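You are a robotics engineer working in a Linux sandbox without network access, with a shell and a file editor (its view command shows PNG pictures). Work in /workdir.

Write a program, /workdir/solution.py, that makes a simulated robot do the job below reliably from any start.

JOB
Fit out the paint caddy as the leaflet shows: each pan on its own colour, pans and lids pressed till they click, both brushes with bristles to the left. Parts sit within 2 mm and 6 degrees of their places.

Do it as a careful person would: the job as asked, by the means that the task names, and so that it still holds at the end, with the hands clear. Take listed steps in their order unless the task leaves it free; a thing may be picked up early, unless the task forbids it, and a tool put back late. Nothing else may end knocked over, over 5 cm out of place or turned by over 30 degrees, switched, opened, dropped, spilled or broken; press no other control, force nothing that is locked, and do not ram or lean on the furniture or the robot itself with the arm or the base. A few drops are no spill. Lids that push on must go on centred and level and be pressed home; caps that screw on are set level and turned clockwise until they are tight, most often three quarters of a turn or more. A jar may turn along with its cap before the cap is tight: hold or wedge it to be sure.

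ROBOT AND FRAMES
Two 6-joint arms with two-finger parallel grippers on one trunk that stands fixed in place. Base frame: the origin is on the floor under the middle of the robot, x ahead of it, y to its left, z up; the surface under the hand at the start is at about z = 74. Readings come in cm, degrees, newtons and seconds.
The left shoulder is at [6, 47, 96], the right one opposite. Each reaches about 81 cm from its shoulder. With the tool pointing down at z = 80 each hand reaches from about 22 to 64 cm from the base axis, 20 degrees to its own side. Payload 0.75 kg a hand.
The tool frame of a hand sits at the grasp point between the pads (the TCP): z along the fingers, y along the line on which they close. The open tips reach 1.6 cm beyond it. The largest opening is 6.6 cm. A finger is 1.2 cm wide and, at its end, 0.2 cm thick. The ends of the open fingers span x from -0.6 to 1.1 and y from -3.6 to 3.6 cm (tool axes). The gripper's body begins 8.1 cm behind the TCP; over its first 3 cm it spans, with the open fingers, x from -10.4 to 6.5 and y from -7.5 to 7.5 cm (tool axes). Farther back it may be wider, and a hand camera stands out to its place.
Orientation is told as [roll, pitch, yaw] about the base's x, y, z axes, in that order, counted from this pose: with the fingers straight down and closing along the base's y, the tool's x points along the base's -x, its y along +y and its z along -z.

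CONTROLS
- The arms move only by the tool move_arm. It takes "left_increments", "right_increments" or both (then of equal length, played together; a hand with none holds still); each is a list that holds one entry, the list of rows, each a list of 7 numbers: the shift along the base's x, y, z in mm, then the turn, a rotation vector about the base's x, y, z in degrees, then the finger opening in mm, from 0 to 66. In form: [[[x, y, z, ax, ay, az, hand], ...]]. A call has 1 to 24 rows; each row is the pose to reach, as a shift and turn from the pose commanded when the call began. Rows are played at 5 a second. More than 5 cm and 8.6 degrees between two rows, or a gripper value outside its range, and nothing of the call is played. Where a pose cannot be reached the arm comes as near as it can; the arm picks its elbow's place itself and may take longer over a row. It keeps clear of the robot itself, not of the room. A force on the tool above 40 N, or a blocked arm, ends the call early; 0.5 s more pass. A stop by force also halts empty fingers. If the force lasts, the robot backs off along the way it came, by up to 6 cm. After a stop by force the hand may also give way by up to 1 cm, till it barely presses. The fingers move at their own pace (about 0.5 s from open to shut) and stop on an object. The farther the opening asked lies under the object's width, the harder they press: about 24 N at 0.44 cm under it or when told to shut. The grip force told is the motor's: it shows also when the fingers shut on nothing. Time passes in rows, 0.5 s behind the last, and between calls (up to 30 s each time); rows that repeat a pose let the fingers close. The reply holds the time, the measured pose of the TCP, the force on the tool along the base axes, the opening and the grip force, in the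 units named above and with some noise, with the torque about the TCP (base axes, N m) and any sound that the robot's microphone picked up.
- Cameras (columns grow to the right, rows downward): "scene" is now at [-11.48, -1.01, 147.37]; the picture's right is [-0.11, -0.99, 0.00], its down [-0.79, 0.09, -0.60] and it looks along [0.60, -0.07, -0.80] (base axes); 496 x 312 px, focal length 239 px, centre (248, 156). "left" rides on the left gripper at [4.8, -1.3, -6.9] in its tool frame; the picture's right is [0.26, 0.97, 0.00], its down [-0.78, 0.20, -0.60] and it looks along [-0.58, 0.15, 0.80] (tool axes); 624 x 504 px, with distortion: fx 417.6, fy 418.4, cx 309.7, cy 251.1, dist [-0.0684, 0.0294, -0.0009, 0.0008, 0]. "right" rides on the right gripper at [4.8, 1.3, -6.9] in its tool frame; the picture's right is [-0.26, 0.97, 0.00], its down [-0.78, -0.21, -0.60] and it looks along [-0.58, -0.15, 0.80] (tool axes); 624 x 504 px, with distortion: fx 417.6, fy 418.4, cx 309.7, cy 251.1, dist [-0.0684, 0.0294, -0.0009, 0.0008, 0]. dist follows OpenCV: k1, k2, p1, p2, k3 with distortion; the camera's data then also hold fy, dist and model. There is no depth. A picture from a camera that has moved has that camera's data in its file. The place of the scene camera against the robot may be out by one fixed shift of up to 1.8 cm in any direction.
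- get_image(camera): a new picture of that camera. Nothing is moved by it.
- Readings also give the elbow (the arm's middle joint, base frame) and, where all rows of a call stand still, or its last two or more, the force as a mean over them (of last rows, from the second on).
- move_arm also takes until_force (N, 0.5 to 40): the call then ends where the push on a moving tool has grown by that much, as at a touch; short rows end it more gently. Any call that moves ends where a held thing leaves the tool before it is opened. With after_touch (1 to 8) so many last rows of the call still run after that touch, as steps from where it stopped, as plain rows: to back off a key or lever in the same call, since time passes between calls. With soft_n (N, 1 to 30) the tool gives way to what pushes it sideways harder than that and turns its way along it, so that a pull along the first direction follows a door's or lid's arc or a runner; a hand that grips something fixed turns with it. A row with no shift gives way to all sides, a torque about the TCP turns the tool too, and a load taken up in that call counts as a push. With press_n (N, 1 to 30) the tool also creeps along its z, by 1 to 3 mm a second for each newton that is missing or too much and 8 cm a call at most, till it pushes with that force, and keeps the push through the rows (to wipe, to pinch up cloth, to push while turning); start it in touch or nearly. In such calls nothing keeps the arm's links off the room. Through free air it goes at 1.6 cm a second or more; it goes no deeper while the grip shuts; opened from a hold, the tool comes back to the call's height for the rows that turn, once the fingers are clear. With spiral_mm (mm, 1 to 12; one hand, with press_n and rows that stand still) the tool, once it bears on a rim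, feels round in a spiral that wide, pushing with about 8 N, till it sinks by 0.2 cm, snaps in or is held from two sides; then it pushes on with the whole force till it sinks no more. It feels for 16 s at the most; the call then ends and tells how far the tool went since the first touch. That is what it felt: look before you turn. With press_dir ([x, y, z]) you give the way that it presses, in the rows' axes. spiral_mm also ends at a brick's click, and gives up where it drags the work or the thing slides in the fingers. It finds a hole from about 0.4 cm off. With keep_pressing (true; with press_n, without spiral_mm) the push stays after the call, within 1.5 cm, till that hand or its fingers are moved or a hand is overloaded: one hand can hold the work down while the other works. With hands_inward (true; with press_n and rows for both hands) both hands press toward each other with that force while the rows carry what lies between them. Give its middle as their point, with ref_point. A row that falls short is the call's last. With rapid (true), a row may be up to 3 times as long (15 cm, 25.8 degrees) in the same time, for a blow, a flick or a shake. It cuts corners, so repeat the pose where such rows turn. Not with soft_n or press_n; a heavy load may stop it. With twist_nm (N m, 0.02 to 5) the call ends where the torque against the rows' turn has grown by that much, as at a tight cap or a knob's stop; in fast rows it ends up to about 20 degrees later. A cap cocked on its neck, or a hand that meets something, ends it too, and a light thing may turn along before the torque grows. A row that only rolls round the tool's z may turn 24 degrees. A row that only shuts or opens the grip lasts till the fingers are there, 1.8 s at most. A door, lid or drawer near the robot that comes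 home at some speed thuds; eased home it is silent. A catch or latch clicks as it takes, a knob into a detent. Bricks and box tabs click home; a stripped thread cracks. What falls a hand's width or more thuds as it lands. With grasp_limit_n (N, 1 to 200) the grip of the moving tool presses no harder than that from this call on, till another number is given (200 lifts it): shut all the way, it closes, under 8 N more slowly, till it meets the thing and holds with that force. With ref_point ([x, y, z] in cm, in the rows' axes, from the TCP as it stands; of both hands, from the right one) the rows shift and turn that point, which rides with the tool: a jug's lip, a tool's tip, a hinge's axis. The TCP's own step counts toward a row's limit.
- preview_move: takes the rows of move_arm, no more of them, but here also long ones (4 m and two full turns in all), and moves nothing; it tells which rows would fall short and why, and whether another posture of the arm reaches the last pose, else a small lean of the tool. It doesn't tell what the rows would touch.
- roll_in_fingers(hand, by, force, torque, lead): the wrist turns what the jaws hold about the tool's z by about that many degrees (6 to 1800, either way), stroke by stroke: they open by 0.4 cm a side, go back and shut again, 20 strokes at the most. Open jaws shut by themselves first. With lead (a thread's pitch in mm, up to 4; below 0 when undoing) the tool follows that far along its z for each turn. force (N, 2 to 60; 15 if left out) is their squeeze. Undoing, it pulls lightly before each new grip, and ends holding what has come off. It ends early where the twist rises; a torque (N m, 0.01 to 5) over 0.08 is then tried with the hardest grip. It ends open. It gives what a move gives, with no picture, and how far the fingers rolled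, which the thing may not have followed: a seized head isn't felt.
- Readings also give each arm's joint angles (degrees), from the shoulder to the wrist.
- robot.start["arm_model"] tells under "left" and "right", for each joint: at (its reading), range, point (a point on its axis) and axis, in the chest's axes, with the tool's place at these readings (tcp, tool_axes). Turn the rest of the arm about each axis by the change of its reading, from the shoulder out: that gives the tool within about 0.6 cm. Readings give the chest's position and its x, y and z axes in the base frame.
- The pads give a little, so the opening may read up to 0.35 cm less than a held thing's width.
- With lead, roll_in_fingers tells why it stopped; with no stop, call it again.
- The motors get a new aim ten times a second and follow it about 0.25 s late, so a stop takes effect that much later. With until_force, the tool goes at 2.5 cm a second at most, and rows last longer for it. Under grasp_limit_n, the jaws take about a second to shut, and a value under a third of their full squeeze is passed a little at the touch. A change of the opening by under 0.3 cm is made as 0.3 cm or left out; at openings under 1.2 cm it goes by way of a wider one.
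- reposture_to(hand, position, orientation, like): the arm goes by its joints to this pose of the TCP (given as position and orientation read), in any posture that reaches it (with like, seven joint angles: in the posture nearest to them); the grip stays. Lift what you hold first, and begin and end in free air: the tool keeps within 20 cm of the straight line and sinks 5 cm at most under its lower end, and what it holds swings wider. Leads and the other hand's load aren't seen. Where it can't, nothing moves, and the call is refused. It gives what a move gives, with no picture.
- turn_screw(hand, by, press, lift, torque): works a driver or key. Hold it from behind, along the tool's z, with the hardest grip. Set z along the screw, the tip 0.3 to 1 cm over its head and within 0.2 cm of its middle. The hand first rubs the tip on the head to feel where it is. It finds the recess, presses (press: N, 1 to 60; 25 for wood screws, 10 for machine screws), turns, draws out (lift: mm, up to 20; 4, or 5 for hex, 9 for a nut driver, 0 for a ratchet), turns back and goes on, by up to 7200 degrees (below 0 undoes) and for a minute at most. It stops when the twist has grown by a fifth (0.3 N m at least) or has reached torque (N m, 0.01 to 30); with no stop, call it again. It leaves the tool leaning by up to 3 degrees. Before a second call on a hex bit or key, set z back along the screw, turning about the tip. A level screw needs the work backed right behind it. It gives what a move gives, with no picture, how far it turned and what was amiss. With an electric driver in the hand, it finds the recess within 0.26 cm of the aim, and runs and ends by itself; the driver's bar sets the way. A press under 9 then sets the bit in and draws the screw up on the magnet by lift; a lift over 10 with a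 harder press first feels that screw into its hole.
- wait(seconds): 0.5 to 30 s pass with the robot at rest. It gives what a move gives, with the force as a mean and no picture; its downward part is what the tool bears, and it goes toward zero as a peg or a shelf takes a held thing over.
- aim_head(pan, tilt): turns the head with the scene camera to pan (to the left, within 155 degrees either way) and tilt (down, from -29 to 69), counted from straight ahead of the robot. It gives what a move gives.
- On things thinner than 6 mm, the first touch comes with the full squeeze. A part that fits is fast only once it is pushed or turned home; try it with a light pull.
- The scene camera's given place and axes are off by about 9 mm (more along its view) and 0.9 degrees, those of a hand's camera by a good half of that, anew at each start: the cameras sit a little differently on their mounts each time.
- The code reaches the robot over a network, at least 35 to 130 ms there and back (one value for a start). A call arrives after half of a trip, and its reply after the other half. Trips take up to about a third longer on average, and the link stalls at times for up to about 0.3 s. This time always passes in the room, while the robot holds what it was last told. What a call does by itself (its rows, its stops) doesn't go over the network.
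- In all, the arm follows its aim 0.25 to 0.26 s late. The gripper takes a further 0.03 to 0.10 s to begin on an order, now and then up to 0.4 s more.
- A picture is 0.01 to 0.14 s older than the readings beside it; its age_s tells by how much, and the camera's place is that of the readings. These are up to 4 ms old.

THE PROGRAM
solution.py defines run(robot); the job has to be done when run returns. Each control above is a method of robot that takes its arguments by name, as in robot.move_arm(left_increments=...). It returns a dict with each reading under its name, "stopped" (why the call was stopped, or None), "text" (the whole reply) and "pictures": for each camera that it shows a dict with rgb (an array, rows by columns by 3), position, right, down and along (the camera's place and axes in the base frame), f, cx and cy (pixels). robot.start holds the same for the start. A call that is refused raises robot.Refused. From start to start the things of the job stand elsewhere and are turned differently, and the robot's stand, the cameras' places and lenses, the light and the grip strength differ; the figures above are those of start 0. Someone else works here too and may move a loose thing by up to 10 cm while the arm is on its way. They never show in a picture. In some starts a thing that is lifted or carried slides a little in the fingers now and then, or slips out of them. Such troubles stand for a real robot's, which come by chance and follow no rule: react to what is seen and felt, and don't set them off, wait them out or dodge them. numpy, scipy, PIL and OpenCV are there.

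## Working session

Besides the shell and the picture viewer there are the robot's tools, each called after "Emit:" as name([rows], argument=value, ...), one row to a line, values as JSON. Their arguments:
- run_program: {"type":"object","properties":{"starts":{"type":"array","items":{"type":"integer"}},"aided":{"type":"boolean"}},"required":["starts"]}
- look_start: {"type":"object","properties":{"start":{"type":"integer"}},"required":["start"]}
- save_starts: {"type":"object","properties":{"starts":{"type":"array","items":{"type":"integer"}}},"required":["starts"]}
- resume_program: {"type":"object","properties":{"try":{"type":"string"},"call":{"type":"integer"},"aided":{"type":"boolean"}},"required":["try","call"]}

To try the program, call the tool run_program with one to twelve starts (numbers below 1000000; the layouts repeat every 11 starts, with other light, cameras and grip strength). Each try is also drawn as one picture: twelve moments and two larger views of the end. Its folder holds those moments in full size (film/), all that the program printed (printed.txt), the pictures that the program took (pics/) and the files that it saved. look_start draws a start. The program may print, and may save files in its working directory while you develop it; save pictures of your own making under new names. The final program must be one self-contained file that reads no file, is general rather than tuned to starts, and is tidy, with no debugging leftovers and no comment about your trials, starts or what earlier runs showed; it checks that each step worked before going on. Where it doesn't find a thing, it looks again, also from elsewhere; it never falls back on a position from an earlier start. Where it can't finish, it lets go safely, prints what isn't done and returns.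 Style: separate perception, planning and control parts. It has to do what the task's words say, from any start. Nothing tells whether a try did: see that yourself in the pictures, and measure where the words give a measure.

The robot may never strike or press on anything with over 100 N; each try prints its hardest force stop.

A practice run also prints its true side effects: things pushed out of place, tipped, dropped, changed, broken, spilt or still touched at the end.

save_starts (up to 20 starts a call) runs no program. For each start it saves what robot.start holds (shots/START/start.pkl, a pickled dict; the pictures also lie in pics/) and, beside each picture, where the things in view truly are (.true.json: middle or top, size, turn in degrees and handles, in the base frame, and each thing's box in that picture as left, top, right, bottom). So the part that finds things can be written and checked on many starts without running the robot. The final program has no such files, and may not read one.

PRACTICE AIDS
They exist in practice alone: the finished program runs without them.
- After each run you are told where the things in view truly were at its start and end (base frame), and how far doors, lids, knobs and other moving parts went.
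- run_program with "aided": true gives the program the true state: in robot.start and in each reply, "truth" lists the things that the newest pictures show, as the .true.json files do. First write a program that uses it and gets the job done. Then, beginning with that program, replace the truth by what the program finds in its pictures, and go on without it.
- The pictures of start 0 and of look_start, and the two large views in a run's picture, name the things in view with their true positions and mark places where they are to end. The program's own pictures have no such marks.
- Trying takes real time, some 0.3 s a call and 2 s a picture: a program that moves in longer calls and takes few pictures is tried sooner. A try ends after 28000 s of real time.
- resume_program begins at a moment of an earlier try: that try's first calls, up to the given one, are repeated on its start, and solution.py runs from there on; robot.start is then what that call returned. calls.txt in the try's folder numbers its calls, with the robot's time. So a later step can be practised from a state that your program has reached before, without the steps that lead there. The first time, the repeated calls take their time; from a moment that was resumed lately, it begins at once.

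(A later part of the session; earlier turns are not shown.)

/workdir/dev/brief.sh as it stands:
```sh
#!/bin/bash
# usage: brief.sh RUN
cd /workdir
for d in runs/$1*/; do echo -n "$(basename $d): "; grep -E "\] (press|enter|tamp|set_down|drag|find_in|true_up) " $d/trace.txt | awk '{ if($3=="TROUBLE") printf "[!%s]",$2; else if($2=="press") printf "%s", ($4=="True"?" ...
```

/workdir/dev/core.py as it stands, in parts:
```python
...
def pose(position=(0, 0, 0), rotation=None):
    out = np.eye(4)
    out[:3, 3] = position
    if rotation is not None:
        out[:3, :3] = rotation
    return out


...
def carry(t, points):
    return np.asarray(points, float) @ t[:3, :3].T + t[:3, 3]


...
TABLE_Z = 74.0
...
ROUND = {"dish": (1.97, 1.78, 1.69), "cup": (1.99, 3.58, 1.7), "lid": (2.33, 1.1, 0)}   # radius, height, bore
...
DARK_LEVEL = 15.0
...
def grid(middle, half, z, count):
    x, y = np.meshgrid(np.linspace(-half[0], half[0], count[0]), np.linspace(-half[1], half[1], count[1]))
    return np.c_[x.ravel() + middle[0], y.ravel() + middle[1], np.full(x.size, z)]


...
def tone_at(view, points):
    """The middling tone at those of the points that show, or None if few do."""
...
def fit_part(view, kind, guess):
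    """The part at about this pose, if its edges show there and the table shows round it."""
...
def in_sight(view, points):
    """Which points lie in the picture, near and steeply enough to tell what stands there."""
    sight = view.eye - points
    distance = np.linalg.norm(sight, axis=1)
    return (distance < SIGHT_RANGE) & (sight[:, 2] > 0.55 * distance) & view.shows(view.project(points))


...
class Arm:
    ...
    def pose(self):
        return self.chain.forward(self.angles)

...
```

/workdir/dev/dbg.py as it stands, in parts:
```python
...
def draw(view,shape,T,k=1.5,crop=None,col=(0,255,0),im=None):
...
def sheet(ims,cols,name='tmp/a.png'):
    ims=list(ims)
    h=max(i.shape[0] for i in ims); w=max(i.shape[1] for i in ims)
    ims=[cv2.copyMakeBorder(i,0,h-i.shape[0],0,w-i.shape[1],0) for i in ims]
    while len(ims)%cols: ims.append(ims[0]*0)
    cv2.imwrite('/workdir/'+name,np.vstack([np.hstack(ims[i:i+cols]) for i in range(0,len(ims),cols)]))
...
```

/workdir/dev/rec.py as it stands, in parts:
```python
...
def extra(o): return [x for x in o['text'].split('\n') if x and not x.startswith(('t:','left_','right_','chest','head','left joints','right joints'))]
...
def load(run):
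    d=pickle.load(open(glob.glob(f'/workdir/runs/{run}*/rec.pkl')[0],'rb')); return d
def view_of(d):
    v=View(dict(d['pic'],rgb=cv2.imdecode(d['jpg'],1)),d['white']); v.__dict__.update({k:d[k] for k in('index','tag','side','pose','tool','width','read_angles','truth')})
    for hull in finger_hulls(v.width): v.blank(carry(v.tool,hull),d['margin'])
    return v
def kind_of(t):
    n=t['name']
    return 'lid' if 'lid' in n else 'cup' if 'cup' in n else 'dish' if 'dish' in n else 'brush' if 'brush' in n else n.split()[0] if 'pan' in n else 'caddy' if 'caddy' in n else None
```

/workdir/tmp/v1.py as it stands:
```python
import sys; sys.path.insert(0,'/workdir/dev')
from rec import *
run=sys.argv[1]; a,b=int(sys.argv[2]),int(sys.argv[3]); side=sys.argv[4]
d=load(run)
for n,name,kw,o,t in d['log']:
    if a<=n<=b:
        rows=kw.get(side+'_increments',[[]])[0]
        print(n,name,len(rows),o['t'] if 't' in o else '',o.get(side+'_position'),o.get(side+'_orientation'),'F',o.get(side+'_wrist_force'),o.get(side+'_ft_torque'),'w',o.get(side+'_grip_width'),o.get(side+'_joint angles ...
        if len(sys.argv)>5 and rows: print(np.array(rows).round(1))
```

```bash
cd /workdir; dev/brief.sh 027; grep -n "left the tool" runs/027_start50/trace.txt | head -3 | cut -c1-150; awk '/CHECKPOINT done11/{f=1} f' runs/027_start50/trace.txt | head -50 | cut -c1-260
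```

```text
027_start45: s s D D C C C C C C px C s C C s C C C p . px px px px s ? p . p . s p . C C p . p . . . . . . . 
027_start46: s s s D C C s C C C C C s C C s C C C p . p . p . p . C C p ? p ? p ? p . p . . . . . . . 
027_start47: s s D C C s C C s C C C C C C C C p . p . p . p . C C p . p ? p ? p . . . . . . ? 
027_start48: s [!drag]D C C s C C C C C s C C s C C C p . p . p . s p . C C p . p . . . . . . . 
027_start49: s s s s s D D C C C C C C C C C C C C p . s p . p . p . C C p . p . . . . . . . 
027_start50: s D C C C s C C C C s C C s C C C p . s ? ? ? ? ? ? ? ? ? p ? p ? s px [!enter]s ? px [!enter]s ? [!enter]s ? [!enter]s ? [!enter]s ? px [!enter][!press][!enter]? [!enter]? s px p ? p . p ? p . . . . 
027_start51: s s s s D D D C C s C C C C C s C C s C C C p . s p . p . s p . C C p . p . . . . . . . 
027_start52: s s [!drag]s s s [!drag][!drag]D D C C C C C C C s C C s C C C p . p . p . p . C C p ? p . p ? p . . . . . . . 
027_start53: s s s D C C s C C C C C s C C s C C C p . p . [!enter]s ? p . p . C C p . p . . . . . . . 
027_start54: s s s [!drag]D C C C C C C C s C C C C C p . s p . p . s p . s C C p ? p . p . . . . . . . 
027_start55: s s D C C C C C C s C C C s C C C p . p . p . p . p . T C p . p . . . . . . . 
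150:[343]    TEXT stopped in row 11 (right hand): the held thing left the tool; the commanded pose is now the measured one ['stopped in row 11 (right 
151:[343] fill TROUBLE the right arm was stopped in row 11 (right hand): the held thing left the tool; the commanded pose is now the measured one
422:[1287]    TEXT stopped in row 4 (right hand): the held thing left the tool; the commanded pose is now the measured one ['stopped in row 4 (right h
[311] CHECKPOINT done11 311
[314] close_look dish(63.8,-48.7) s0.94 d42 -> dish(63.8,-48.8) s0.98 d18
[317] take dish w3.86 lean 0 skew 0 off [-0.05  0.    0.06]
[317] CHECKPOINT held12 317
[319] watch caddy (33.83,2.10,75.83,-87.5) s0.85 n185 held [0.26 0.01 2.31] [-0.2 -0.4 -0. ] s0.73 rel [-0.32  0.24  1.34 -0.09  4.8   0.08] T[(76.9, 5)]
[322] press 5.0 False F[1.0, 2.3, 8.4] rel [ 0.02 -0.05 -0.16  0.03  0.09 -0.53]
[323] watch caddy (33.84,2.15,75.82,-87.7) s0.83 n132 held [0.29 0.02 2.15] [-0.2 -0.3 -0. ] s0.78 rel [-0.07 -0.07 -0.51 -0.07  0.02 -0.26] T[(75.3, 0)]
[323] enter dish [1. 0.] True sunk 0.51
[326] fill dish None
[327] watch caddy (33.84,2.11,75.75,-87.4) s0.77 n567
[327] find_in dish sits=True [-0.03 -0.01  0.05 -0.1   0.26 -0.  ] s0.94 T[([32.1, -4.1, 76.2], [75.3, 77.1], 0, -16.0)] [([33.4, 2.4], -87.0)]
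[327] fill dish True
[327] CHECKPOINT done12 327
[329] close_look dish(66.2,-27.1) s0.92 d46 -> dish(66.3,-27.0) s0.72 d18
[332] take dish w3.9 lean 21 skew 0 off [0.01 0.   0.07]
[337] set_down dish(55.6,-31.4) s1.00 d60
[339] close_look dish(55.6,-31.4) s1.00 d60 -> dish(55.5,-31.3) s0.98 d18
[342] take dish w3.9 lean 0 skew 0 off [-0.04  0.    0.03]
[342] CHECKPOINT held13 342
[343]    TEXT stopped in row 11 (right hand): the held thing left the tool; the commanded pose is now the measured one ['stopped in row 11 (right hand): the held thing left the tool; the commanded pose is now the measured one']
[343] fill TROUBLE the right arm was stopped in row 11 (right hand): the held thing left the tool; the commanded pose is now the measured one
[348] sight (33.85,2.07,75.80,-87.4) truth [([33.4, 2.4], -87.0)]
[350] watch caddy (33.82,2.12,75.75,-87.4) s0.63 n710
[352] watch caddy (33.81,2.10,75.76,-87.3) s0.65 n636
[354] watch caddy (33.85,2.09,75.73,-87.5) s0.67 n562
[354] find_in dish sits=False None s0.36 T[] [([33.4, 2.4], -87.0)]
[370] survey right 6 parts; off [('cup', 1), ('lid', -1), ('dish', -1)]
[372] inspect [ 56. -19.] -> ['cup(56.3,-19.3) s0.90 d24']
[374] inspect [ 44. -21.] -> ['cup(44.2,-21.6) s0.76 d24']
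[376] inspect [ 67. -40.] -> ['cup(67.0,-39.6) s0.82 d24']
[392] survey right 6 parts; off [('cup', 1), ('lid', -1), ('dish', -1)]
[394] inspect [ 56. -19.] -> ['cup(56.3,-19.2) s0.91 d24']
[396] inspect [ 44. -22.] -> ['cup(44.4,-21.2) s0.83 d24']
[398] inspect [ 67. -40.] -> ['cup(67.0,-39.6) s0.87 d24']
[416] survey right 8 parts; off [('lid', -1), ('white', 2)]
[433] survey left 8 parts; off [('lid', -1), ('white', 2)]
[436] inspect [ 18. -60.] -> []
[438] inspect [ 75. -22.] -> []
[442] inspect [ 45. -22.] -> []
[442] close_look dish(45.4,-22.2) s0.92 d55 -> None
[442] fill TROUBLE a part is not where it was
[444] sight (33.83,2.07,75.80,-87.5) truth [([33.4, 2.4], -87.0)]
[446] watch caddy (33.82,2.13,75.76,-87.5) s0.64 n710
[448] watch caddy (33.83,2.09,75.76,-87.4) s0.65 n639
[450] watch caddy (33.83,2.09,75.74,-87.5) s0.68 n566
[450] find_in dish sits=False None s0.32 T[] [([33.4, 2.4], -87.0)]
[468] survey right 6 parts; off [('lid', -1)]
[472] inspect [ 45. -21.] -> []
[472] close_look dish(44.6,-20.6) s0.97 d50 -> None
[472] fill TROUBLE a part is not where it was
```

```bash
cd /workdir && cat dev/dbg.py; python tmp/v1.py 027_start50 342 348 right; python - <<'E'
import sys; sys.path.insert(0,'/workdir/dev')
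from rec import *
d=load('027_start50')
for n,name,kw,o,t in d['log']:
    if 343<=n<=346: print(n,extra(o))
print([ (v['index'],v['tag']) for v in d['views'] if 340<v['index']<480])
for v in d['views']:
    if v['index'] in (372,374,396,398): print(v['index'],[(t['name'],t['centre'],t['tilt'],t['foot_top_z']) for t in v['truth'] if kind_of(t) in('dish','cup','lid')])
E
```

```text
from core import *
import pickle
np.set_printoptions(precision=2,suppress=True,linewidth=220)
def draw(view,shape,T,k=1.5,crop=None,col=(0,255,0),im=None):
    if im is None:
        im=np.clip(view.rgb,0,255).astype(np.uint8).copy(); im[view.clear==0]=im[view.clear==0]//2+np.uint8([0,0,50])
        im=cv2.resize(im,None,fx=k,fy=k,interpolation=cv2.INTER_CUBIC)[:,:,::-1].copy()
    if shape is not None:
        e=shape(carry(inverse(T),view.eye)).moved(T)
        if len(e.points):
            px,n=edge_lines(view,e); off,ok=find_edges(view,e,px,n,2); sh=view.shows(px)
            for p,o,f,s in zip(px,off,ok,sh):
                if np.abs(p).max()<5000: cv2.circle(im,tuple((((p+.5)*k-.5)*16).round().astype(int)),16,(255,255,0) if not s else col if f and abs(o)<1.2 else (0,0,255),-1,cv2.LINE_AA,4)
    return im
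def sheet(ims,cols,name='tmp/a.png'):
    ims=list(ims)
    h=max(i.shape[0] for i in ims); w=max(i.shape[1] for i in ims)
    ims=[cv2.copyMakeBorder(i,0,h-i.shape[0],0,w-i.shape[1],0) for i in ims]
    while len(ims)%cols: ims.append(ims[0]*0)
    cv2.imwrite('/workdir/'+name,np.vstack([np.hstack(ims[i:i+cols]) for i in range(0,len(ims),cols)]))
def toolpose(o,side): return pose(o[side+'_position'],Rotation.from_euler('xyz',o[side+'_orientation'],degrees=True).as_matrix()@TOOL_DOWN)
342 move_arm 1 622.0 [55.7, -30.36, 76.28] [-1.4, -0.7, 18.0] F [-5.5, -1.8, 3.0] [-0.06, -0.04, 0.05] w 3.9 [19.0, 48.4, 0.0, 72.2, -1.6, 58.9, 1.8] [30.9, -38.41, 111.51] None
343 move_arm 18 625.2 [41.2, -17.12, 82.16] [-2.3, 2.8, 64.5] F [4.2, 4.1, 0.5] [-0.21, 0.19, -0.01] w 2.89 [41.7, 32.8, 0.0, 89.1, -3.8, 59.8, -20.9] [21.9, -32.8, 117.99] stopped in row 11 (right hand): the held thing left the tool; the commanded pose is now the measured one
344 move_arm 1 626.3 [41.18, -17.14, 82.17] [-2.3, 2.9, 64.5] F [3.7, 2.5, 1.1] [-0.19, 0.17, 0.0] w 6.59 [41.7, 32.8, 0.0, 89.1, -3.8, 59.9, -20.9] [21.9, -32.8, 117.99] None
345 move_arm 6 628.1 [41.22, -17.06, 86.34] [-2.2, 3.2, 64.3] F [1.7, 1.5, -7.6] [0.17, -0.21, 0.05] w 6.59 [41.8, 29.4, 0.0, 86.2, -3.6, 66.6, -21.1] [20.79, -33.68, 119.21] None
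346 move_arm 4 629.5 [41.3, -16.65, 89.94] [-2.3, 3.3, 64.3] F [2.7, 1.8, -6.2] [0.27, -0.17, 0.0] w 6.59 [42.1, 27.3, 0.0, 82.3, -3.6, 72.7, -21.1] [20.1, -34.2, 119.9] None
347 move_arm 8 631.7 [25.14, 2.38, 92.69] [0.6, -6.1, 44.5] F [-5.7, -11.6, -1.4] [0.25, -0.11, 0.02] w 6.59 [69.6, 33.2, 0.0, 67.0, -2.1, 74.1, 25.5] [13.47, -26.89, 117.79] None
348 get_image 0  None None F None None w None None None None
343 ['stopped in row 11 (right hand): the held thing left the tool; the commanded pose is now the measured one']
344 []
345 []
346 []
[(348, 'sight'), (350, 'find_in'), (352, 'find_in'), (354, 'find_in'), (356, 'survey'), (358, 'survey'), (360, 'survey'), (362, 'survey'), (364, 'survey'), (366, 'survey'), (368, 'survey'), (370, 'survey'), (372, 'inspect'), (374, 'inspect'), (376, 'inspect'), (378, 'survey'), (380, 'survey'), (382, 'survey'), (384, 'survey'), (386, 'survey'), (388, 'survey'), (390, 'survey'), (392, 'survey'), (394, 'inspect'), (396, 'inspect'), (398, 'inspect'), (400, 'survey'), (402, 'survey'), (404, 'survey'), (406, 'survey'), (408, 'survey'), (410, 'survey'), (412, 'survey'), (414, 'survey'), (416, 'survey'), (419, 'survey'), (421, 'survey'), (423, 'survey'), (425, 'survey'), (427, 'survey'), (429, 'survey'), (431, 'survey'), (433, 'survey'), (436, 'inspect'), (438, 'inspect'), (440, 'close_look'), (442, 'inspect'), (444, 'sight'), (446, 'find_in'), (448, 'find_in'), (450, 'find_in'), (452, 'survey'), (454, 'survey'), (456, 'survey'), (458, 'survey'), (460, 'survey'), (462, 'survey'), (464, 'survey'), (466, 'survey'), (468, 'survey'), (470, 'close_look'), (472, 'inspect'), (474, 'sight'), (476, 'find_in'), (478, 'find_in')]
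372 [('steel water cup', [67.1, -38.9, 75.8], 0, [74.0, 77.6]), ('china mixing dish', [44.6, -21.0, 76.0], 0, [75.1, 76.9]), ('steel water cup', [56.1, -18.6, 75.8], 0, [74.0, 77.6]), ('china mixing dish', [32.1, -4.1, 76.2], 0, [75.3, 77.1])]
374 [('steel water cup', [67.1, -38.9, 75.8], 0, [74.0, 77.6]), ('china mixing dish', [44.6, -21.0, 76.0], 0, [75.1, 76.9]), ('steel water cup', [56.1, -18.6, 75.8], 0, [74.0, 77.6]), ('china mixing dish', [32.1, -4.1, 76.2], 0, [75.3, 77.1])]
396 [('steel water cup', [67.1, -38.9, 75.8], 0, [74.0, 77.6]), ('china mixing dish', [44.6, -21.0, 76.0], 0, [75.1, 76.9]), ('steel water cup', [56.1, -18.6, 75.8], 0, [74.0, 77.6]), ('china mixing dish', [32.1, -4.1, 76.2], 0, [75.3, 77.1])]
398 [('steel water cup', [67.1, -38.9, 75.8], 0, [74.0, 77.6]), ('china mixing dish', [44.6, -21.0, 76.0], 0, [75.1, 76.9]), ('steel water cup', [56.1, -18.6, 75.8], 0, [74.0, 77.6]), ('china mixing dish', [32.1, -4.1, 76.2], 0, [75.3, 77.1])]
```

```bash
cd /workdir && cat > tmp/v2.py <<'E'
import sys; sys.path.insert(0,'/workdir/dev')
from rec import *
from dbg import *
d=load(sys.argv[1]); idx=[int(a) for a in sys.argv[3:]]; k=float(sys.argv[2])
ims=[]
for v in d['views']:
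    if v['index'] in idx:
        im=draw(view_of(v),None,None,k); cv2.putText(im,str(v['index']),(5,20),0,.7,(0,255,255),2); ims.append(im)
sheet(ims,min(len(ims),int(1900/(624*k))))
E
python tmp/v2.py 027_start50 1 374 440 442 470 472 396
```

```text
(no output)
```

View /workdir/tmp/a.png

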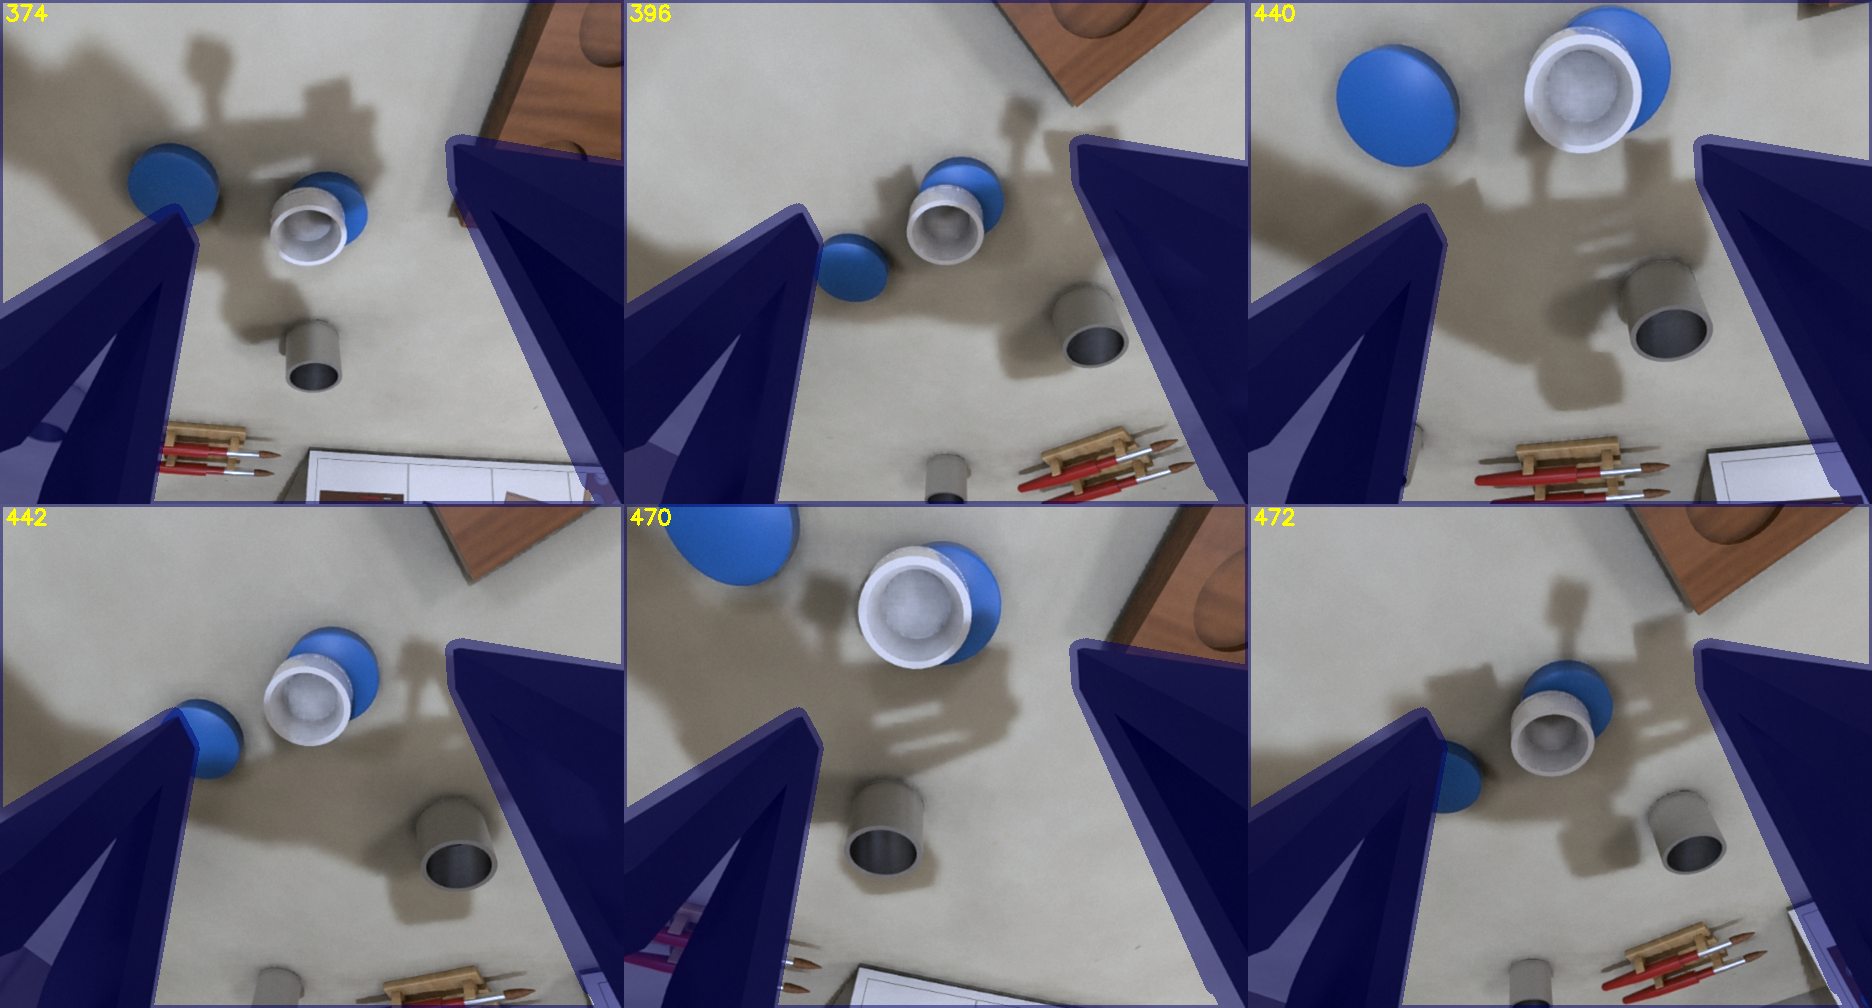

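```bash
cd /workdir && echo 45; awk '/CHECKPOINT done12/{f=1} /CHECKPOINT done13/{f=0} f' runs/027_start45/trace.txt | cut -c1-220; echo 53;  awk '/CHECKPOINT done13/{f=1} /CHECKPOINT done14/{f=0} f' runs/027_start53/trace.txt | cut -c1-220; echo 47; tail -12 runs/027_start47/trace.txt | cut -c1-220
```

```text
45
[346] CHECKPOINT done12 346
[350] inspect [ 63. -49.] -> ['dish(63.1,-48.6) s0.66 d22']
[350] close_look dish(63.2,-48.6) s0.69 d44 -> dish(63.1,-48.6) s0.66 d22
[357] take dish w3.88 lean 0 skew 0 off [-0.32  0.   -0.51]
[357] CHECKPOINT held13 357
[359] watch caddy (33.78,2.82,75.87,-88.8) s0.71 n182 held [0.15 0.01 1.7 ] [ 0.4 -0.8  0. ] s0.78 rel [-0.56 -0.06  1.97 -0.44  4.24  0.32] T[(77.6, 4)]
[364] press 5.0 False F[-0.4, -0.8, 13.6] rel [-0.03 -0.03  0.26  0.02  0.23 -1.11]
[365] watch caddy (33.80,2.82,75.82,-88.8) s0.76 n135 held [0.15 0.01 1.69] [ 0.5 -0.2  0. ] s0.81 rel [-0.04 -0.01 -0.19 -0.13  0.71 -1.11] T[(75.6, 1)]
[365] enter dish [1. 0.] False sunk 0.19
[367] watch caddy (33.79,2.84,75.87,-88.7) s0.57 n281 held [0.15 0.01 1.7 ] [ 0.5 -0.3  0. ] s0.80 rel [ 0.24  0.19  1.28  0.19 -4.08 -0.03] T[(76.8, 5)]
[370] press 5.0 False F[-6.1, -7.9, 10.2] rel [ 0.06  0.08  0.34  0.05 -0.11 -0.61]
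[371] watch caddy (33.73,2.82,75.85,-88.2) s0.64 n138 held [0.16 0.01 1.69] [ 0.5 -0.2  0. ] s0.81 rel [ 0.09  0.13 -0.2  -0.03 -0.34 -1.12] T[(75.6, 1)]
[371] enter dish [-1.  0.] False sunk 0.20
[373] watch caddy (33.76,2.85,75.87,-88.6) s0.65 n244 held [0.15 0.01 1.7 ] [ 0.5 -0.3  0. ] s0.82 rel [-0.13 -0.33  1.47 -3.33  0.28  0.48] T[(77.1, 3)]
[377] press 5.0 False F[-6.9, -9.3, 10.3] rel [ 0.07 -0.09  0.34 -0.35 -0.16 -0.3 ]
[378] watch caddy (33.74,2.83,75.84,-88.3) s0.65 n140 held [0.16 0.01 1.68] [ 0.9 -0.1  0. ] s0.82 rel [ 0.09 -0.04 -0.19 -0.79 -0.26 -0.6 ] T[(75.6, 1)]
[378] enter dish [0. 1.] False sunk 0.19
[380] watch caddy (33.75,2.86,75.88,-88.6) s0.71 n201 held [0.15 0.01 1.69] [ 0.8 -0.2  0. ] s0.81 rel [ 0.23  0.18  1.53  3.35 -0.44  0.44] T[(77.1, 3)]
[383] press 5.0 False F[-1.1, -0.4, 13.9] rel [ 0.06  0.13  0.28  0.18  0.26 -0.2 ]
[384] watch caddy (33.74,2.82,75.84,-88.3) s0.65 n133 held [0.16 0.01 1.65] [ 0.  -0.1  0. ] s0.82 rel [ 0.1   0.2  -0.21  0.85  0.04 -0.58] T[(75.6, 1)]
[384] enter dish [ 0. -1.] False sunk 0.21
[384] fill TROUBLE the dish does not go into its place
[389] set_down dish(63.2,-48.6) s1.00 d60
[391] sight (33.75,2.84,75.80,-88.7) truth [([33.6, 2.8], -88.0)]
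[393] watch caddy (33.78,2.88,75.75,-88.7) s0.56 n720
[395] watch caddy (33.73,2.89,75.78,-88.7) s0.57 n672
[397] watch caddy (33.80,2.87,75.80,-88.9) s0.60 n567
[397] find_in dish sits=False None s0.37 T[] [([33.6, 2.8], -88.0)]
[401] inspect [ 63. -49.] -> ['dish(63.3,-48.7) s0.82 d22']
[401] close_look dish(63.2,-48.6) s1.00 d60 -> dish(63.3,-48.7) s0.82 d22
[405] take dish w3.85 lean 0 skew 0 off [-0.09  0.   -0.09]
[405] CHECKPOINT held13 405
[408] watch caddy (33.77,2.84,75.85,-88.8) s0.67 n203 held [0.33 0.02 2.11] [-0.  -0.3  0. ] s0.73 rel [-0.35 -0.09  1.68  0.42  4.52 -0.05] T[(77.3, 4)]
[414] press 5.0 False F[2.0, 2.4, 6.8] rel [ 0.05  0.04 -0.1   0.04 -0.12 -0.31]
[415] watch caddy (33.79,2.80,75.86,-88.8) s0.66 n137 held [0.34 0.02 2.02] [ 0.1 -0.1  0. ] s0.77 rel [ 0.08  0.06 -0.52 -0.1  -0.08 -0.31] T[(75.3, 0)]
[415] enter dish [1. 0.] True sunk 0.52
[418] fill dish None
[419] watch caddy (33.71,2.87,75.77,-88.8) s0.59 n714
[419] find_in dish sits=True [-0.01  0.02  0.06  0.25 -0.09 -0.  ] s0.93 T[([32.2, -9.5, 76.2], [75.3, 77.1], 0, -16.0)] [([33.6, 2.8], -88.0)]
[419] fill dish True
53
[378] CHECKPOINT done13 378
[380] close_look cup(42.3,-47.4) s0.84 d22 -> cup(42.3,-47.4) s0.91 d19
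[385] take cup w3.91 lean 0 skew 0 off [-0.01  0.   -0.09]
[385] CHECKPOINT held14 385
[387] watch TROUBLE the cup does not show in the fingers
[387] enter TROUBLE the cup does not show in the fingers
[387] fill TROUBLE the cup does not show in the fingers
[392] set_down cup(42.5,-47.3) s1.00 d60
[394] sight (33.95,2.32,75.80,-88.4) truth [([33.4, 2.5], -88.0)]
[396] watch caddy (33.95,2.32,75.83,-88.0) s0.69 n429
[398] watch caddy (33.91,2.31,75.78,-88.1) s0.93 n253
[400] watch caddy (33.96,2.33,75.82,-87.9) s0.68 n556
[400] find_in cup sits=False None s0.29 T[] [([33.4, 2.5], -88.0)]
[402] close_look cup(42.5,-47.3) s1.00 d60 -> cup(42.5,-47.4) s0.93 d19
[406] take cup w3.9 lean 0 skew 0 off [-0.02  0.    0.03]
[406] CHECKPOINT held14 406
[408] watch caddy (33.95,2.36,75.79,-87.9) s0.77 n221 held [ 0.21 -0.02  3.05] [-0.2 -0.1 -0. ] s0.94 rel [-0.33  0.13  1.3   0.28  5.34 -0.1 ] T[(76.8, 5)]
[414] press 5.0 False F[6.0, 7.5, 4.3] rel [-0.07  0.05 -0.3   0.12  0.35  0.12]
[415] watch caddy (33.91,2.37,75.81,-87.9) s0.77 n186 held [ 0.23 -0.02  2.71] [-0.  -0.1  0. ] s0.95 rel [-0.09  0.01 -0.5  -0.01  0.23  0.19] T[(75.3, 0)]
[415] enter cup [1. 0.] True sunk 0.50
[418] fill cup None
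[419] watch caddy (33.96,2.33,75.78,-88.2) s0.72 n449
[419] find_in cup sits=True [-0.05 -0.01 -0.05 -0.42  0.09 -0.  ] s0.99 T[([39.3, -3.7, 77.1], [75.3, 78.9], 0, -52.0)] [([33.4, 2.5], -88.0)]
[419] fill cup True
47
[512] watch caddy (34.42,2.87,75.79,-87.2) s0.70 n509
[512] find_in dish sits=True [ 0.01 -0.    0.02 -0.33 -0.49 -0.  ] s0.88 T[([32.6, -3.6, 76.2], [75.3, 77.1], 0, -122.0)] [([34.0, 2.9], -87.0)]
[514] watch caddy (34.43,2.86,75.85,-87.3) s0.69 n639
[514] find_in dish sits=True [ 0.01  0.01 -0.01  0.21 -0.41  0.  ] s0.89 T[([32.9, -9.4, 76.2], [75.3, 77.1], 0, 180.0)] [([34.0, 2.9], -87.0)]
[516] watch caddy (34.36,2.92,75.79,-87.0) s0.69 n467
[516] find_in lid sits=True [-0.03  0.01  0.07  0.3  -0.79  0.01] s0.89 T[] [([34.0, 2.9], -87.0)]
[518] watch caddy (34.42,2.96,75.82,-87.3) s0.59 n553
[518] find_in lid sits=True [-0.03  0.    0.05 -0.29 -0.33  0.01] s0.91 T[] [([34.0, 2.9], -87.0)]
[520] watch caddy (34.33,2.79,75.78,-87.0) s0.71 n316
[520] find_in brush sits=True [ 0.03  0.03  0.   -0.    0.    0.81] s0.88 T[([29.0, 8.2, 76.9], [76.1, 77.7], 90, -176.0)] [([34.0, 2.9], -87.0)]
[522] watch caddy (34.39,2.78,75.74,-87.0) s0.70 n231
[522] find_in brush sits=False [ 0.09  0.01  0.    0.   -0.    0.31] s0.78 T[([26.0, 8.0, 76.9], [76.1, 77.7], 90, -176.0)] [([34.0, 2.9], -87.0)]
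```

```bash
cd /workdir && echo 48; awk '/CHECKPOINT stock/{f=1} /CHECKPOINT held1 /{f=0} f' runs/027_start48/trace.txt | cut -c1-200; echo 52;  awk '/CHECKPOINT stock/{f=1} /CHECKPOINT home/{f=0} f' runs/027_start52/trace.txt | cut -c1-200
```

```text
48
[75] CHECKPOINT stock 75
[77] close_look cup(36.0,-16.7) s0.79 d40 -> cup(36.0,-16.7) s0.94 d19
[80] take cup w3.92 lean 0 skew 0 off [ 0.01  0.   -0.05]
[85] set_down cup(36.0,-22.5) s1.00 d60
[88] sight (55.32,6.65,75.80,-144.5) truth [([55.0, 6.6], -144.0)]
[95]    TEXT stopped in row 19 (left hand): the held thing left the tool; the commanded pose is now the measured one ['stopped in row 19 (left hand): the held thing left the tool; the commanded pose i
[98] drag TROUBLE the left arm was stopped in row 19 (left hand): the held thing left the tool; the commanded pose is now the measured one
[100] sight TROUBLE the caddy does not show
[102] sight TROUBLE the caddy does not show
[104] sight TROUBLE the caddy does not show
[106] sight TROUBLE the caddy does not show
[108] sight TROUBLE the caddy does not show
[110] sight TROUBLE the caddy does not show
[112] sight TROUBLE the caddy does not show
[114] sight TROUBLE the caddy does not show
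[116] sight TROUBLE the caddy does not show
[118] sight TROUBLE the caddy does not show
[120] sight (35.87,2.40,75.80,-120.2) truth [([35.6, 2.3], -120.0)]
[122] sight (35.85,2.34,75.80,-120.1) truth [([35.6, 2.3], -120.0)]
[133] drag left got (33.67,2.10,75.80,-88.8)
[134] sight (33.73,2.17,75.80,-87.8) truth [([33.5, 2.1], -88.0)]
[134] CHECKPOINT home 134
[136] close_look white(48.3,60.0) s0.76 d50 -> white(48.2,60.0) s1.00 d19
[141] take white w3.11 lean 0 skew 0 off [0.11 0.   0.07]
[141] CHECKPOINT held0 141
[144] watch caddy (33.72,2.17,75.88,-87.8) s0.90 n361 held [0.34 0.02 2.61] [-0.1  0.6 -0.6] s1.00 rel [-0.22 -0.18  1.57 -3.17  5.6   0.7 ] T[(77.2, 6)]
[149]    TEXT None ['heard: snap']
[149] press 9.0 True F[2.6, -2.7, 5.0] rel [ 0.05  0.03 -0.09  0.09 -0.09 -0.25]
[149] enter white [1. 1.] True sunk 0.59
[152] fill white True
[152] CHECKPOINT done0 152
[156] inspect [38. 30.] -> ['yellow(38.2,30.0) s1.00 d22']
[156] close_look yellow(38.2,30.0) s1.00 d40 -> yellow(38.2,30.0) s1.00 d22
[163] take TROUBLE the fingers did not close on the yellow
[163] fill TROUBLE the fingers did not close on the yellow
[165] sight (33.72,2.19,75.80,-87.7) truth [([33.5, 2.1], -88.0)]
[169] inspect [38. 30.] -> []
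[169] close_look yellow(38.2,30.0) s1.00 d22 -> None
[169] fill TROUBLE a part is not where it was
[171] sight (33.77,2.18,75.80,-87.8) truth [([33.5, 2.1], -88.0)]
[175] inspect [32. 36.] -> ['yellow(32.3,35.6) s1.00 d22']
[175] close_look yellow(32.3,35.6) s1.00 d21 -> yellow(32.3,35.6) s1.00 d22
[179] take yellow w3.11 lean 0 skew 0 off [-0.06  0.    0.03]
52
[72] CHECKPOINT stock 72
[74] close_look cup(43.2,-8.9) s0.76 d43 -> cup(43.3,-9.0) s0.93 d19
[77] take cup w3.91 lean 0 skew 0 off [-0.02  0.    0.  ]
[82] set_down cup(33.0,-21.0) s1.00 d60
[85] close_look red(46.8,14.0) s1.00 d58 -> red(46.9,13.7) s1.00 d18
[89] take red w1.9 lean 0 skew 0 off [0.05 0.   0.03]
[94] set_down red(50.9,30.1) s1.00 d60
[96] sight (60.86,1.19,75.80,-88.4) truth [([60.4, 2.0], -88.0)]
[100]    TEXT stopped in row 16 (left hand): the held thing left the tool; the commanded pose is now the measured one ['stopped in row 16 (left hand): the held thing left the tool; the commanded pose 
[103] drag TROUBLE the left arm was stopped in row 16 (left hand): the held thing left the tool; the commanded pose is now the measured one
[105] sight (49.73,2.06,75.80,-76.2) truth [([49.1, 2.8], -75.0)]
[107] close_look purple(37.9,22.4) s1.00 d43 -> purple(37.9,22.5) s1.00 d18
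[110] take purple w1.9 lean 0 skew 0 off [ 0.08  0.   -0.11]
[115] set_down purple(36.0,25.5) s1.00 d60
[117] close_look blue(48.6,22.4) s1.00 d22 -> blue(48.5,22.5) s1.00 d18
[120] take blue w3.09 lean 0 skew 0 off [-0.08  0.   -0.1 ]
[125] set_down blue(46.6,25.5) s1.00 d60
[127] close_look green(53.3,22.2) s1.00 d20 -> green(53.3,22.2) s1.00 d18
[130] take green w1.9 lean 8 skew 0 off [0.01 0.   0.05]
[135] set_down green(54.0,36.1) s1.00 d60
[137] sight (57.32,2.75,75.80,-76.2) truth [([56.7, 3.7], -75.0)]
[137] drag TROUBLE the left arm cannot reach [56.5  7.3 78.1]
[139] sight (57.19,2.93,75.80,-76.1) truth [([56.7, 3.7], -75.0)]
[141] sight (57.12,2.92,75.80,-76.0) truth [([56.7, 3.7], -75.0)]
[147]    TEXT stopped in row 6 (left hand): the held thing left the tool; the commanded pose is now the measured one ['stopped in row 6 (left hand): the held thing left the tool; the commanded pose is
[150] drag TROUBLE the left arm was stopped in row 6 (left hand): the held thing left the tool; the commanded pose is now the measured one
[152] sight (34.63,2.44,75.80,-76.3) truth [([34.1, 3.0], -76.0)]
[154] sight (34.59,2.43,75.80,-76.4) truth [([34.1, 3.0], -76.0)]
[166] drag left got (34.15,2.30,75.80,-85.8)
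[167] sight (34.31,2.40,75.80,-82.3) truth [([33.8, 3.0], -81.0)]
[169] sight (34.29,2.41,75.80,-82.2) truth [([33.8, 3.0], -81.0)]
[181] drag left got (33.98,2.38,75.80,-89.5)
[182] sight (34.15,2.43,75.80,-87.9) truth [([33.7, 3.0], -87.0)]
```

```bash
cd /workdir && cat tmp/u12.py; python tmp/u12.py 027 0.9 2>&1 | tail -30; python tmp/v1.py 027_start45 350 357 right; python tmp/v2.py 027_start53 1 387 408
```

```text
import sys,re,glob,numpy as np
np.set_printoptions(precision=2,suppress=True,linewidth=220)
for f in sorted(glob.glob(f'runs/{sys.argv[1]}*/trace.txt')):
    L=[l for l in open(f) if 'TEXT' not in l and 'CHECK' not in l]; o=[]
    for a,b in zip(L,L[1:]):
        if '] take ' in a and 'watch' in b and 'held' in b:
            off=np.array(re.search(r'off \[(.*?)\]',a).group(1).split(),float); m=re.search(r'held \[(.*?)\] \[(.*?)\]',b)
            h=np.array(m.group(1).split(),float); r=np.array(m.group(2).split(),float); k=a.split()[2]
            if abs(r[1])>2.5 or abs(h[0]-off[0]-.3)>.22 or abs(h[2]-off[2]-1.6-{'cup':1.3,'lid':.3}.get(k,float(sys.argv[2])))>.2: o.append(f'{k[:3]} {h[0]-off[0]-.3:.2f} {h[2]-off[2]-1.6-dict(cup=1.3,lid=.3).get(k,float(sys.argv[2])):.2f} {r[1]:.0f}')
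    print(f[5:16],o[:12])
027_start45 ['red 0.04 -0.25 -0', 'dis 0.07 -0.23 -0', 'dis 0.17 -0.29 -1', 'dis 0.12 -0.30 -0']
027_start46 ['yel -0.04 0.28 0']
027_start47 ['bla -0.04 0.20 -0', 'dis 0.10 -0.27 -1']
027_start48 []
027_start49 ['pur -0.01 0.21 1', 'dis 0.04 0.29 -2']
027_start50 ['dis 0.01 -0.25 -0', 'cup -0.31 0.55 -0', 'cup -0.18 -0.22 -8']
027_start51 ['pin -0.02 -0.34 -1', 'tea -0.04 -0.21 -0']
027_start52 []
027_start53 []
027_start54 ['cup -0.03 -0.22 -0']
027_start55 ['tea 0.06 -0.20 -0']
350 get_image 0  None None F None None w None None None None
351 move_arm 7 618.0 [63.75, -48.39, 84.74] [-3.0, -1.5, -14.5] F [-17.9, -0.4, -0.5] [0.0, -0.23, 0.0] w 6.59 [-0.2, 54.1, 0.0, 43.8, -3.3, 81.4, 14.7] [33.79, -47.11, 108.81] None
352 move_arm 6 619.7 [63.65, -48.44, 78.78] [-2.7, -1.1, -14.0] F [1.6, -0.1, 4.9] [-0.06, 0.29, -0.01] w 5.59 [-0.4, 58.1, 0.0, 47.5, -3.0, 74.1, 14.4] [34.6, -47.19, 106.81] None
353 move_arm 5 621.3 [63.46, -48.46, 76.27] [-2.7, -0.8, -13.5] F [-2.3, 0.2, 2.8] [0.02, 0.29, -0.02] w 5.59 [-0.5, 60.1, 0.0, 48.4, -3.0, 71.3, 14.0] [35.01, -47.21, 105.81] None
354 move_arm 2 622.3 [63.5, -48.51, 76.22] [-3.1, -0.9, -13.6] F [-14.4, -0.8, 2.6] [-0.06, -0.11, 0.04] w 5.59 [-0.4, 60.2, 0.0, 48.4, -3.4, 71.3, 14.3] [35.01, -47.19, 105.69] None
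355 move_arm 2 623.3 [63.72, -48.37, 76.46] [-2.6, -1.3, -13.8] F [5.2, 0.3, -4.1] [0.07, 0.08, 0.0] w 5.59 [-0.4, 60.2, 0.0, 47.9, -3.0, 71.3, 14.4] [35.01, -47.19, 105.69] None
356 move_arm 2 624.3 [63.28, -48.37, 75.88] [-2.8, -0.7, -13.8] F [21.9, 0.7, -5.7] [0.03, 0.26, -0.02] w 5.59 [-0.4, 60.2, 0.0, 49.1, -3.0, 70.7, 14.4] [35.01, -47.19, 105.69] None
357 move_arm 1 625.3 [63.27, -48.49, 75.9] [-3.1, -0.7, -13.6] F [6.3, -0.2, -1.1] [-0.05, -0.31, 0.04] w 3.88 [-0.4, 60.2, 0.0, 49.1, -3.4, 70.8, 14.4] [35.01, -47.19, 105.8] None
```

View /workdir/tmp/a.png

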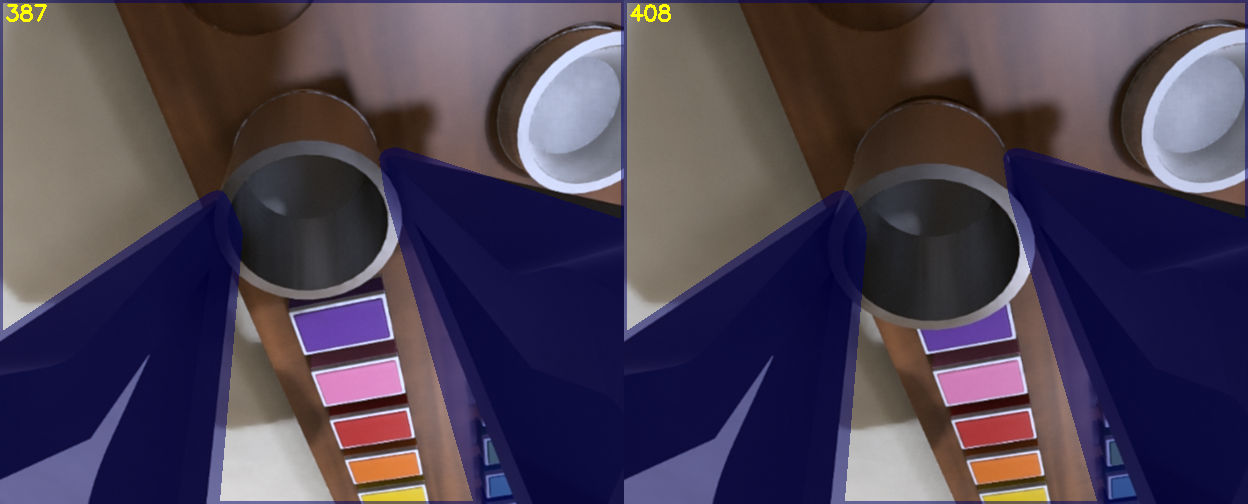

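```bash
cd /workdir && for d in runs/027*/; do echo -n "$(basename $d) "; grep -E "true_up|find_in brush" $d/trace.txt | sed -E 's/.*true_up shift (.{5}).* rel \[ *([-0-9.]+).*/<\2/; s/.*find_in brush sits=(.).* \[ *([-0-9.]+) .*\] s[0-9].*/\1\2>/' | tr '\n' ' ' | cut -c1-250; echo; done
grep -h "enter .* False" runs/02[457]*/trace.txt | awk '{printf "%s:%s ",$3,$NF}'; echo
cat > tmp/v3.py <<'E'
import sys; sys.path.insert(0,'/workdir/dev')
from rec import *
out={'cup':[],'dish':[]}
for f in sorted(glob.glob('runs/027*')+glob.glob('runs/024*')):
    if 'start50' in f: continue
    d=load(f[5:])
    for v in d['views']:
        if v['tag'] not in('survey','inspect','close_look') or not v['truth'] or v['side']!='right': continue
        ts=[t for t in v['truth'] if kind_of(t) in out and t['foot_top_z'][0]<74.2]
        if not ts: continue
        view=view_of(v)
        for t in ts:
            k=kind_of(t); p=np.r_[t['centre'][:2],TABLE_Z]
            if not in_sight(view,p[None])[0]: continue
            part=fit_part(view,k,pose(p+(0.3,0,0)))
            if not part: continue
            s=tone_at(view,carry(part.pose,grid((0,0),(1.1,1.1),ROUND[k][1],(5,5))))
            if s is not None: out[k].append(np.exp(s)-DARK_LEVEL)
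for k,a in out.items(): a=np.array(a); print(k,len(a),np.percentile(a[:,2],[0,1,5,25,50,75,95,99,100]))
E
time python tmp/v3.py
```

```text
027_start45 <-0.02 T0.07> <0. T0.07> T0.07> T0.07> 

027_start46 <-0.01 F0.11> <-0. F0.13> <-0.06 F0.13> <-0.04 T-0.03> <-0.12 T0.07> T-0.03> T0.07> 

027_start47 <-0.01 T0.01> <-0.04 F-0.13> <0.03 F0.09> <0.06 T0.07> T0.03> F0.09> 

027_start48 [500] true_up shift None rel [ 0.01 -0.02  0.02  0.13 -0.05 -0.06] T0.03> [523] true_up shift None rel [ 0.02  0.    0.11 -0.34 -0.58 -0.18] T0.07> T0.03> T0.07> 

027_start49 <-0.05 T-0.01> <-0.04 T-0.05> T-0.01> T-0.05> 

027_start50 <0. T0.01> <0.01 F0.09> <-0. T0.05> T0.01> T0.05> 

027_start51 <-0.04 T0.03> <-0.03 T0.03> T0.03> T0.01> 

027_start52 [494] true_up shift None rel [-0.04  0.    0.04  0.16 -0.01  0.1 ] F-0.11> [511] true_up shift None rel [-0.01  0.   -0.09  0.05 -0.23 -0.23] T0.01> [533] true_up shift None rel [ 0.09 -0.02  0.15 -0.13 -0.44 -0.19] F0.19> [548] true_up shift None re

027_start53 <-0.03 T0.01> <-0.02 T0.05> T-0.01> T0.05> 

027_start54 <0.04 F0.15> <0.01 T0.07> <-0.04 T0.03> T0.05> T0.03> 

027_start55 <-0.04 T-0.05> <-0.01 T0.05> T-0.03> T0.05> 

blue:0.11 blue:0.01 teal:0.09 teal:0.22 teal:0.18 teal:-0.08 teal:0.05 teal:0.09 teal:0.12 brown:0.10 teal:0.17 teal:0.25 teal:-0.08 teal:0.13 teal:-0.04 teal:0.01 teal:0.05 teal:-0.01 teal:-0.04 teal:0.13 teal:0.13 teal:0.10 orange:0.13 gold:0.15 brown:0.21 orange:0.14 red:0.19 gold:-0.02 gold:0.11 gold:0.01 gold:-0.03 gold:-0.09 gold:-0.02 gold:0.17 purple:0.02 brown:0.11 yellow:0.11 orange:0.10 orange:0.21 orange:0.20 orange:-0.02 orange:0.08 orange:0.12 orange:0.15 orange:0.24 orange:0.18 orange:-0.02 orange:0.04 orange:0.02 orange:0.09 red:0.14 red:0.22 red:0.07 red:-0.02 red:0.01 red:0.11 red:0.13 pink:0.21 pink:0.00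 pink:-0.00 pink:-0.09 pink:-0.10 pink:0.01 pink:0.22 pink:0.24 pink:0.09 pink:-0.05 pink:-0.00 pink:-0.00 pink:0.30 blue:0.20 blue:0.12 blue:0.12 blue:0.13 teal:0.17 teal:0.14 teal:0.15 teal:0.10 teal:-0.02 teal:-0.01 teal:0.00 teal:0.13 green:0.13 gold:0.19 gold:0.12 gold:0.04 gold:-0.07 gold:-0.09 gold:0.05 gold:0.09 brown:0.14 black:0.09 blue:0.02 dish:0.19 dish:0.20 dish:0.19 dish:0.21 cup:-0.45 cup:-0.50 cup:-1.28 lid:-0.80 
cup 83 [ 40.97  47.4   55.56  73.61 101.8  127.37 204.   239.96 305.77]
dish 83 [ 63.62  72.57  80.77 111.29 152.85 175.8  206.15 209.3  211.67]
real	0m15.932s
user	0m15.345s
sys	0m0.660s
```

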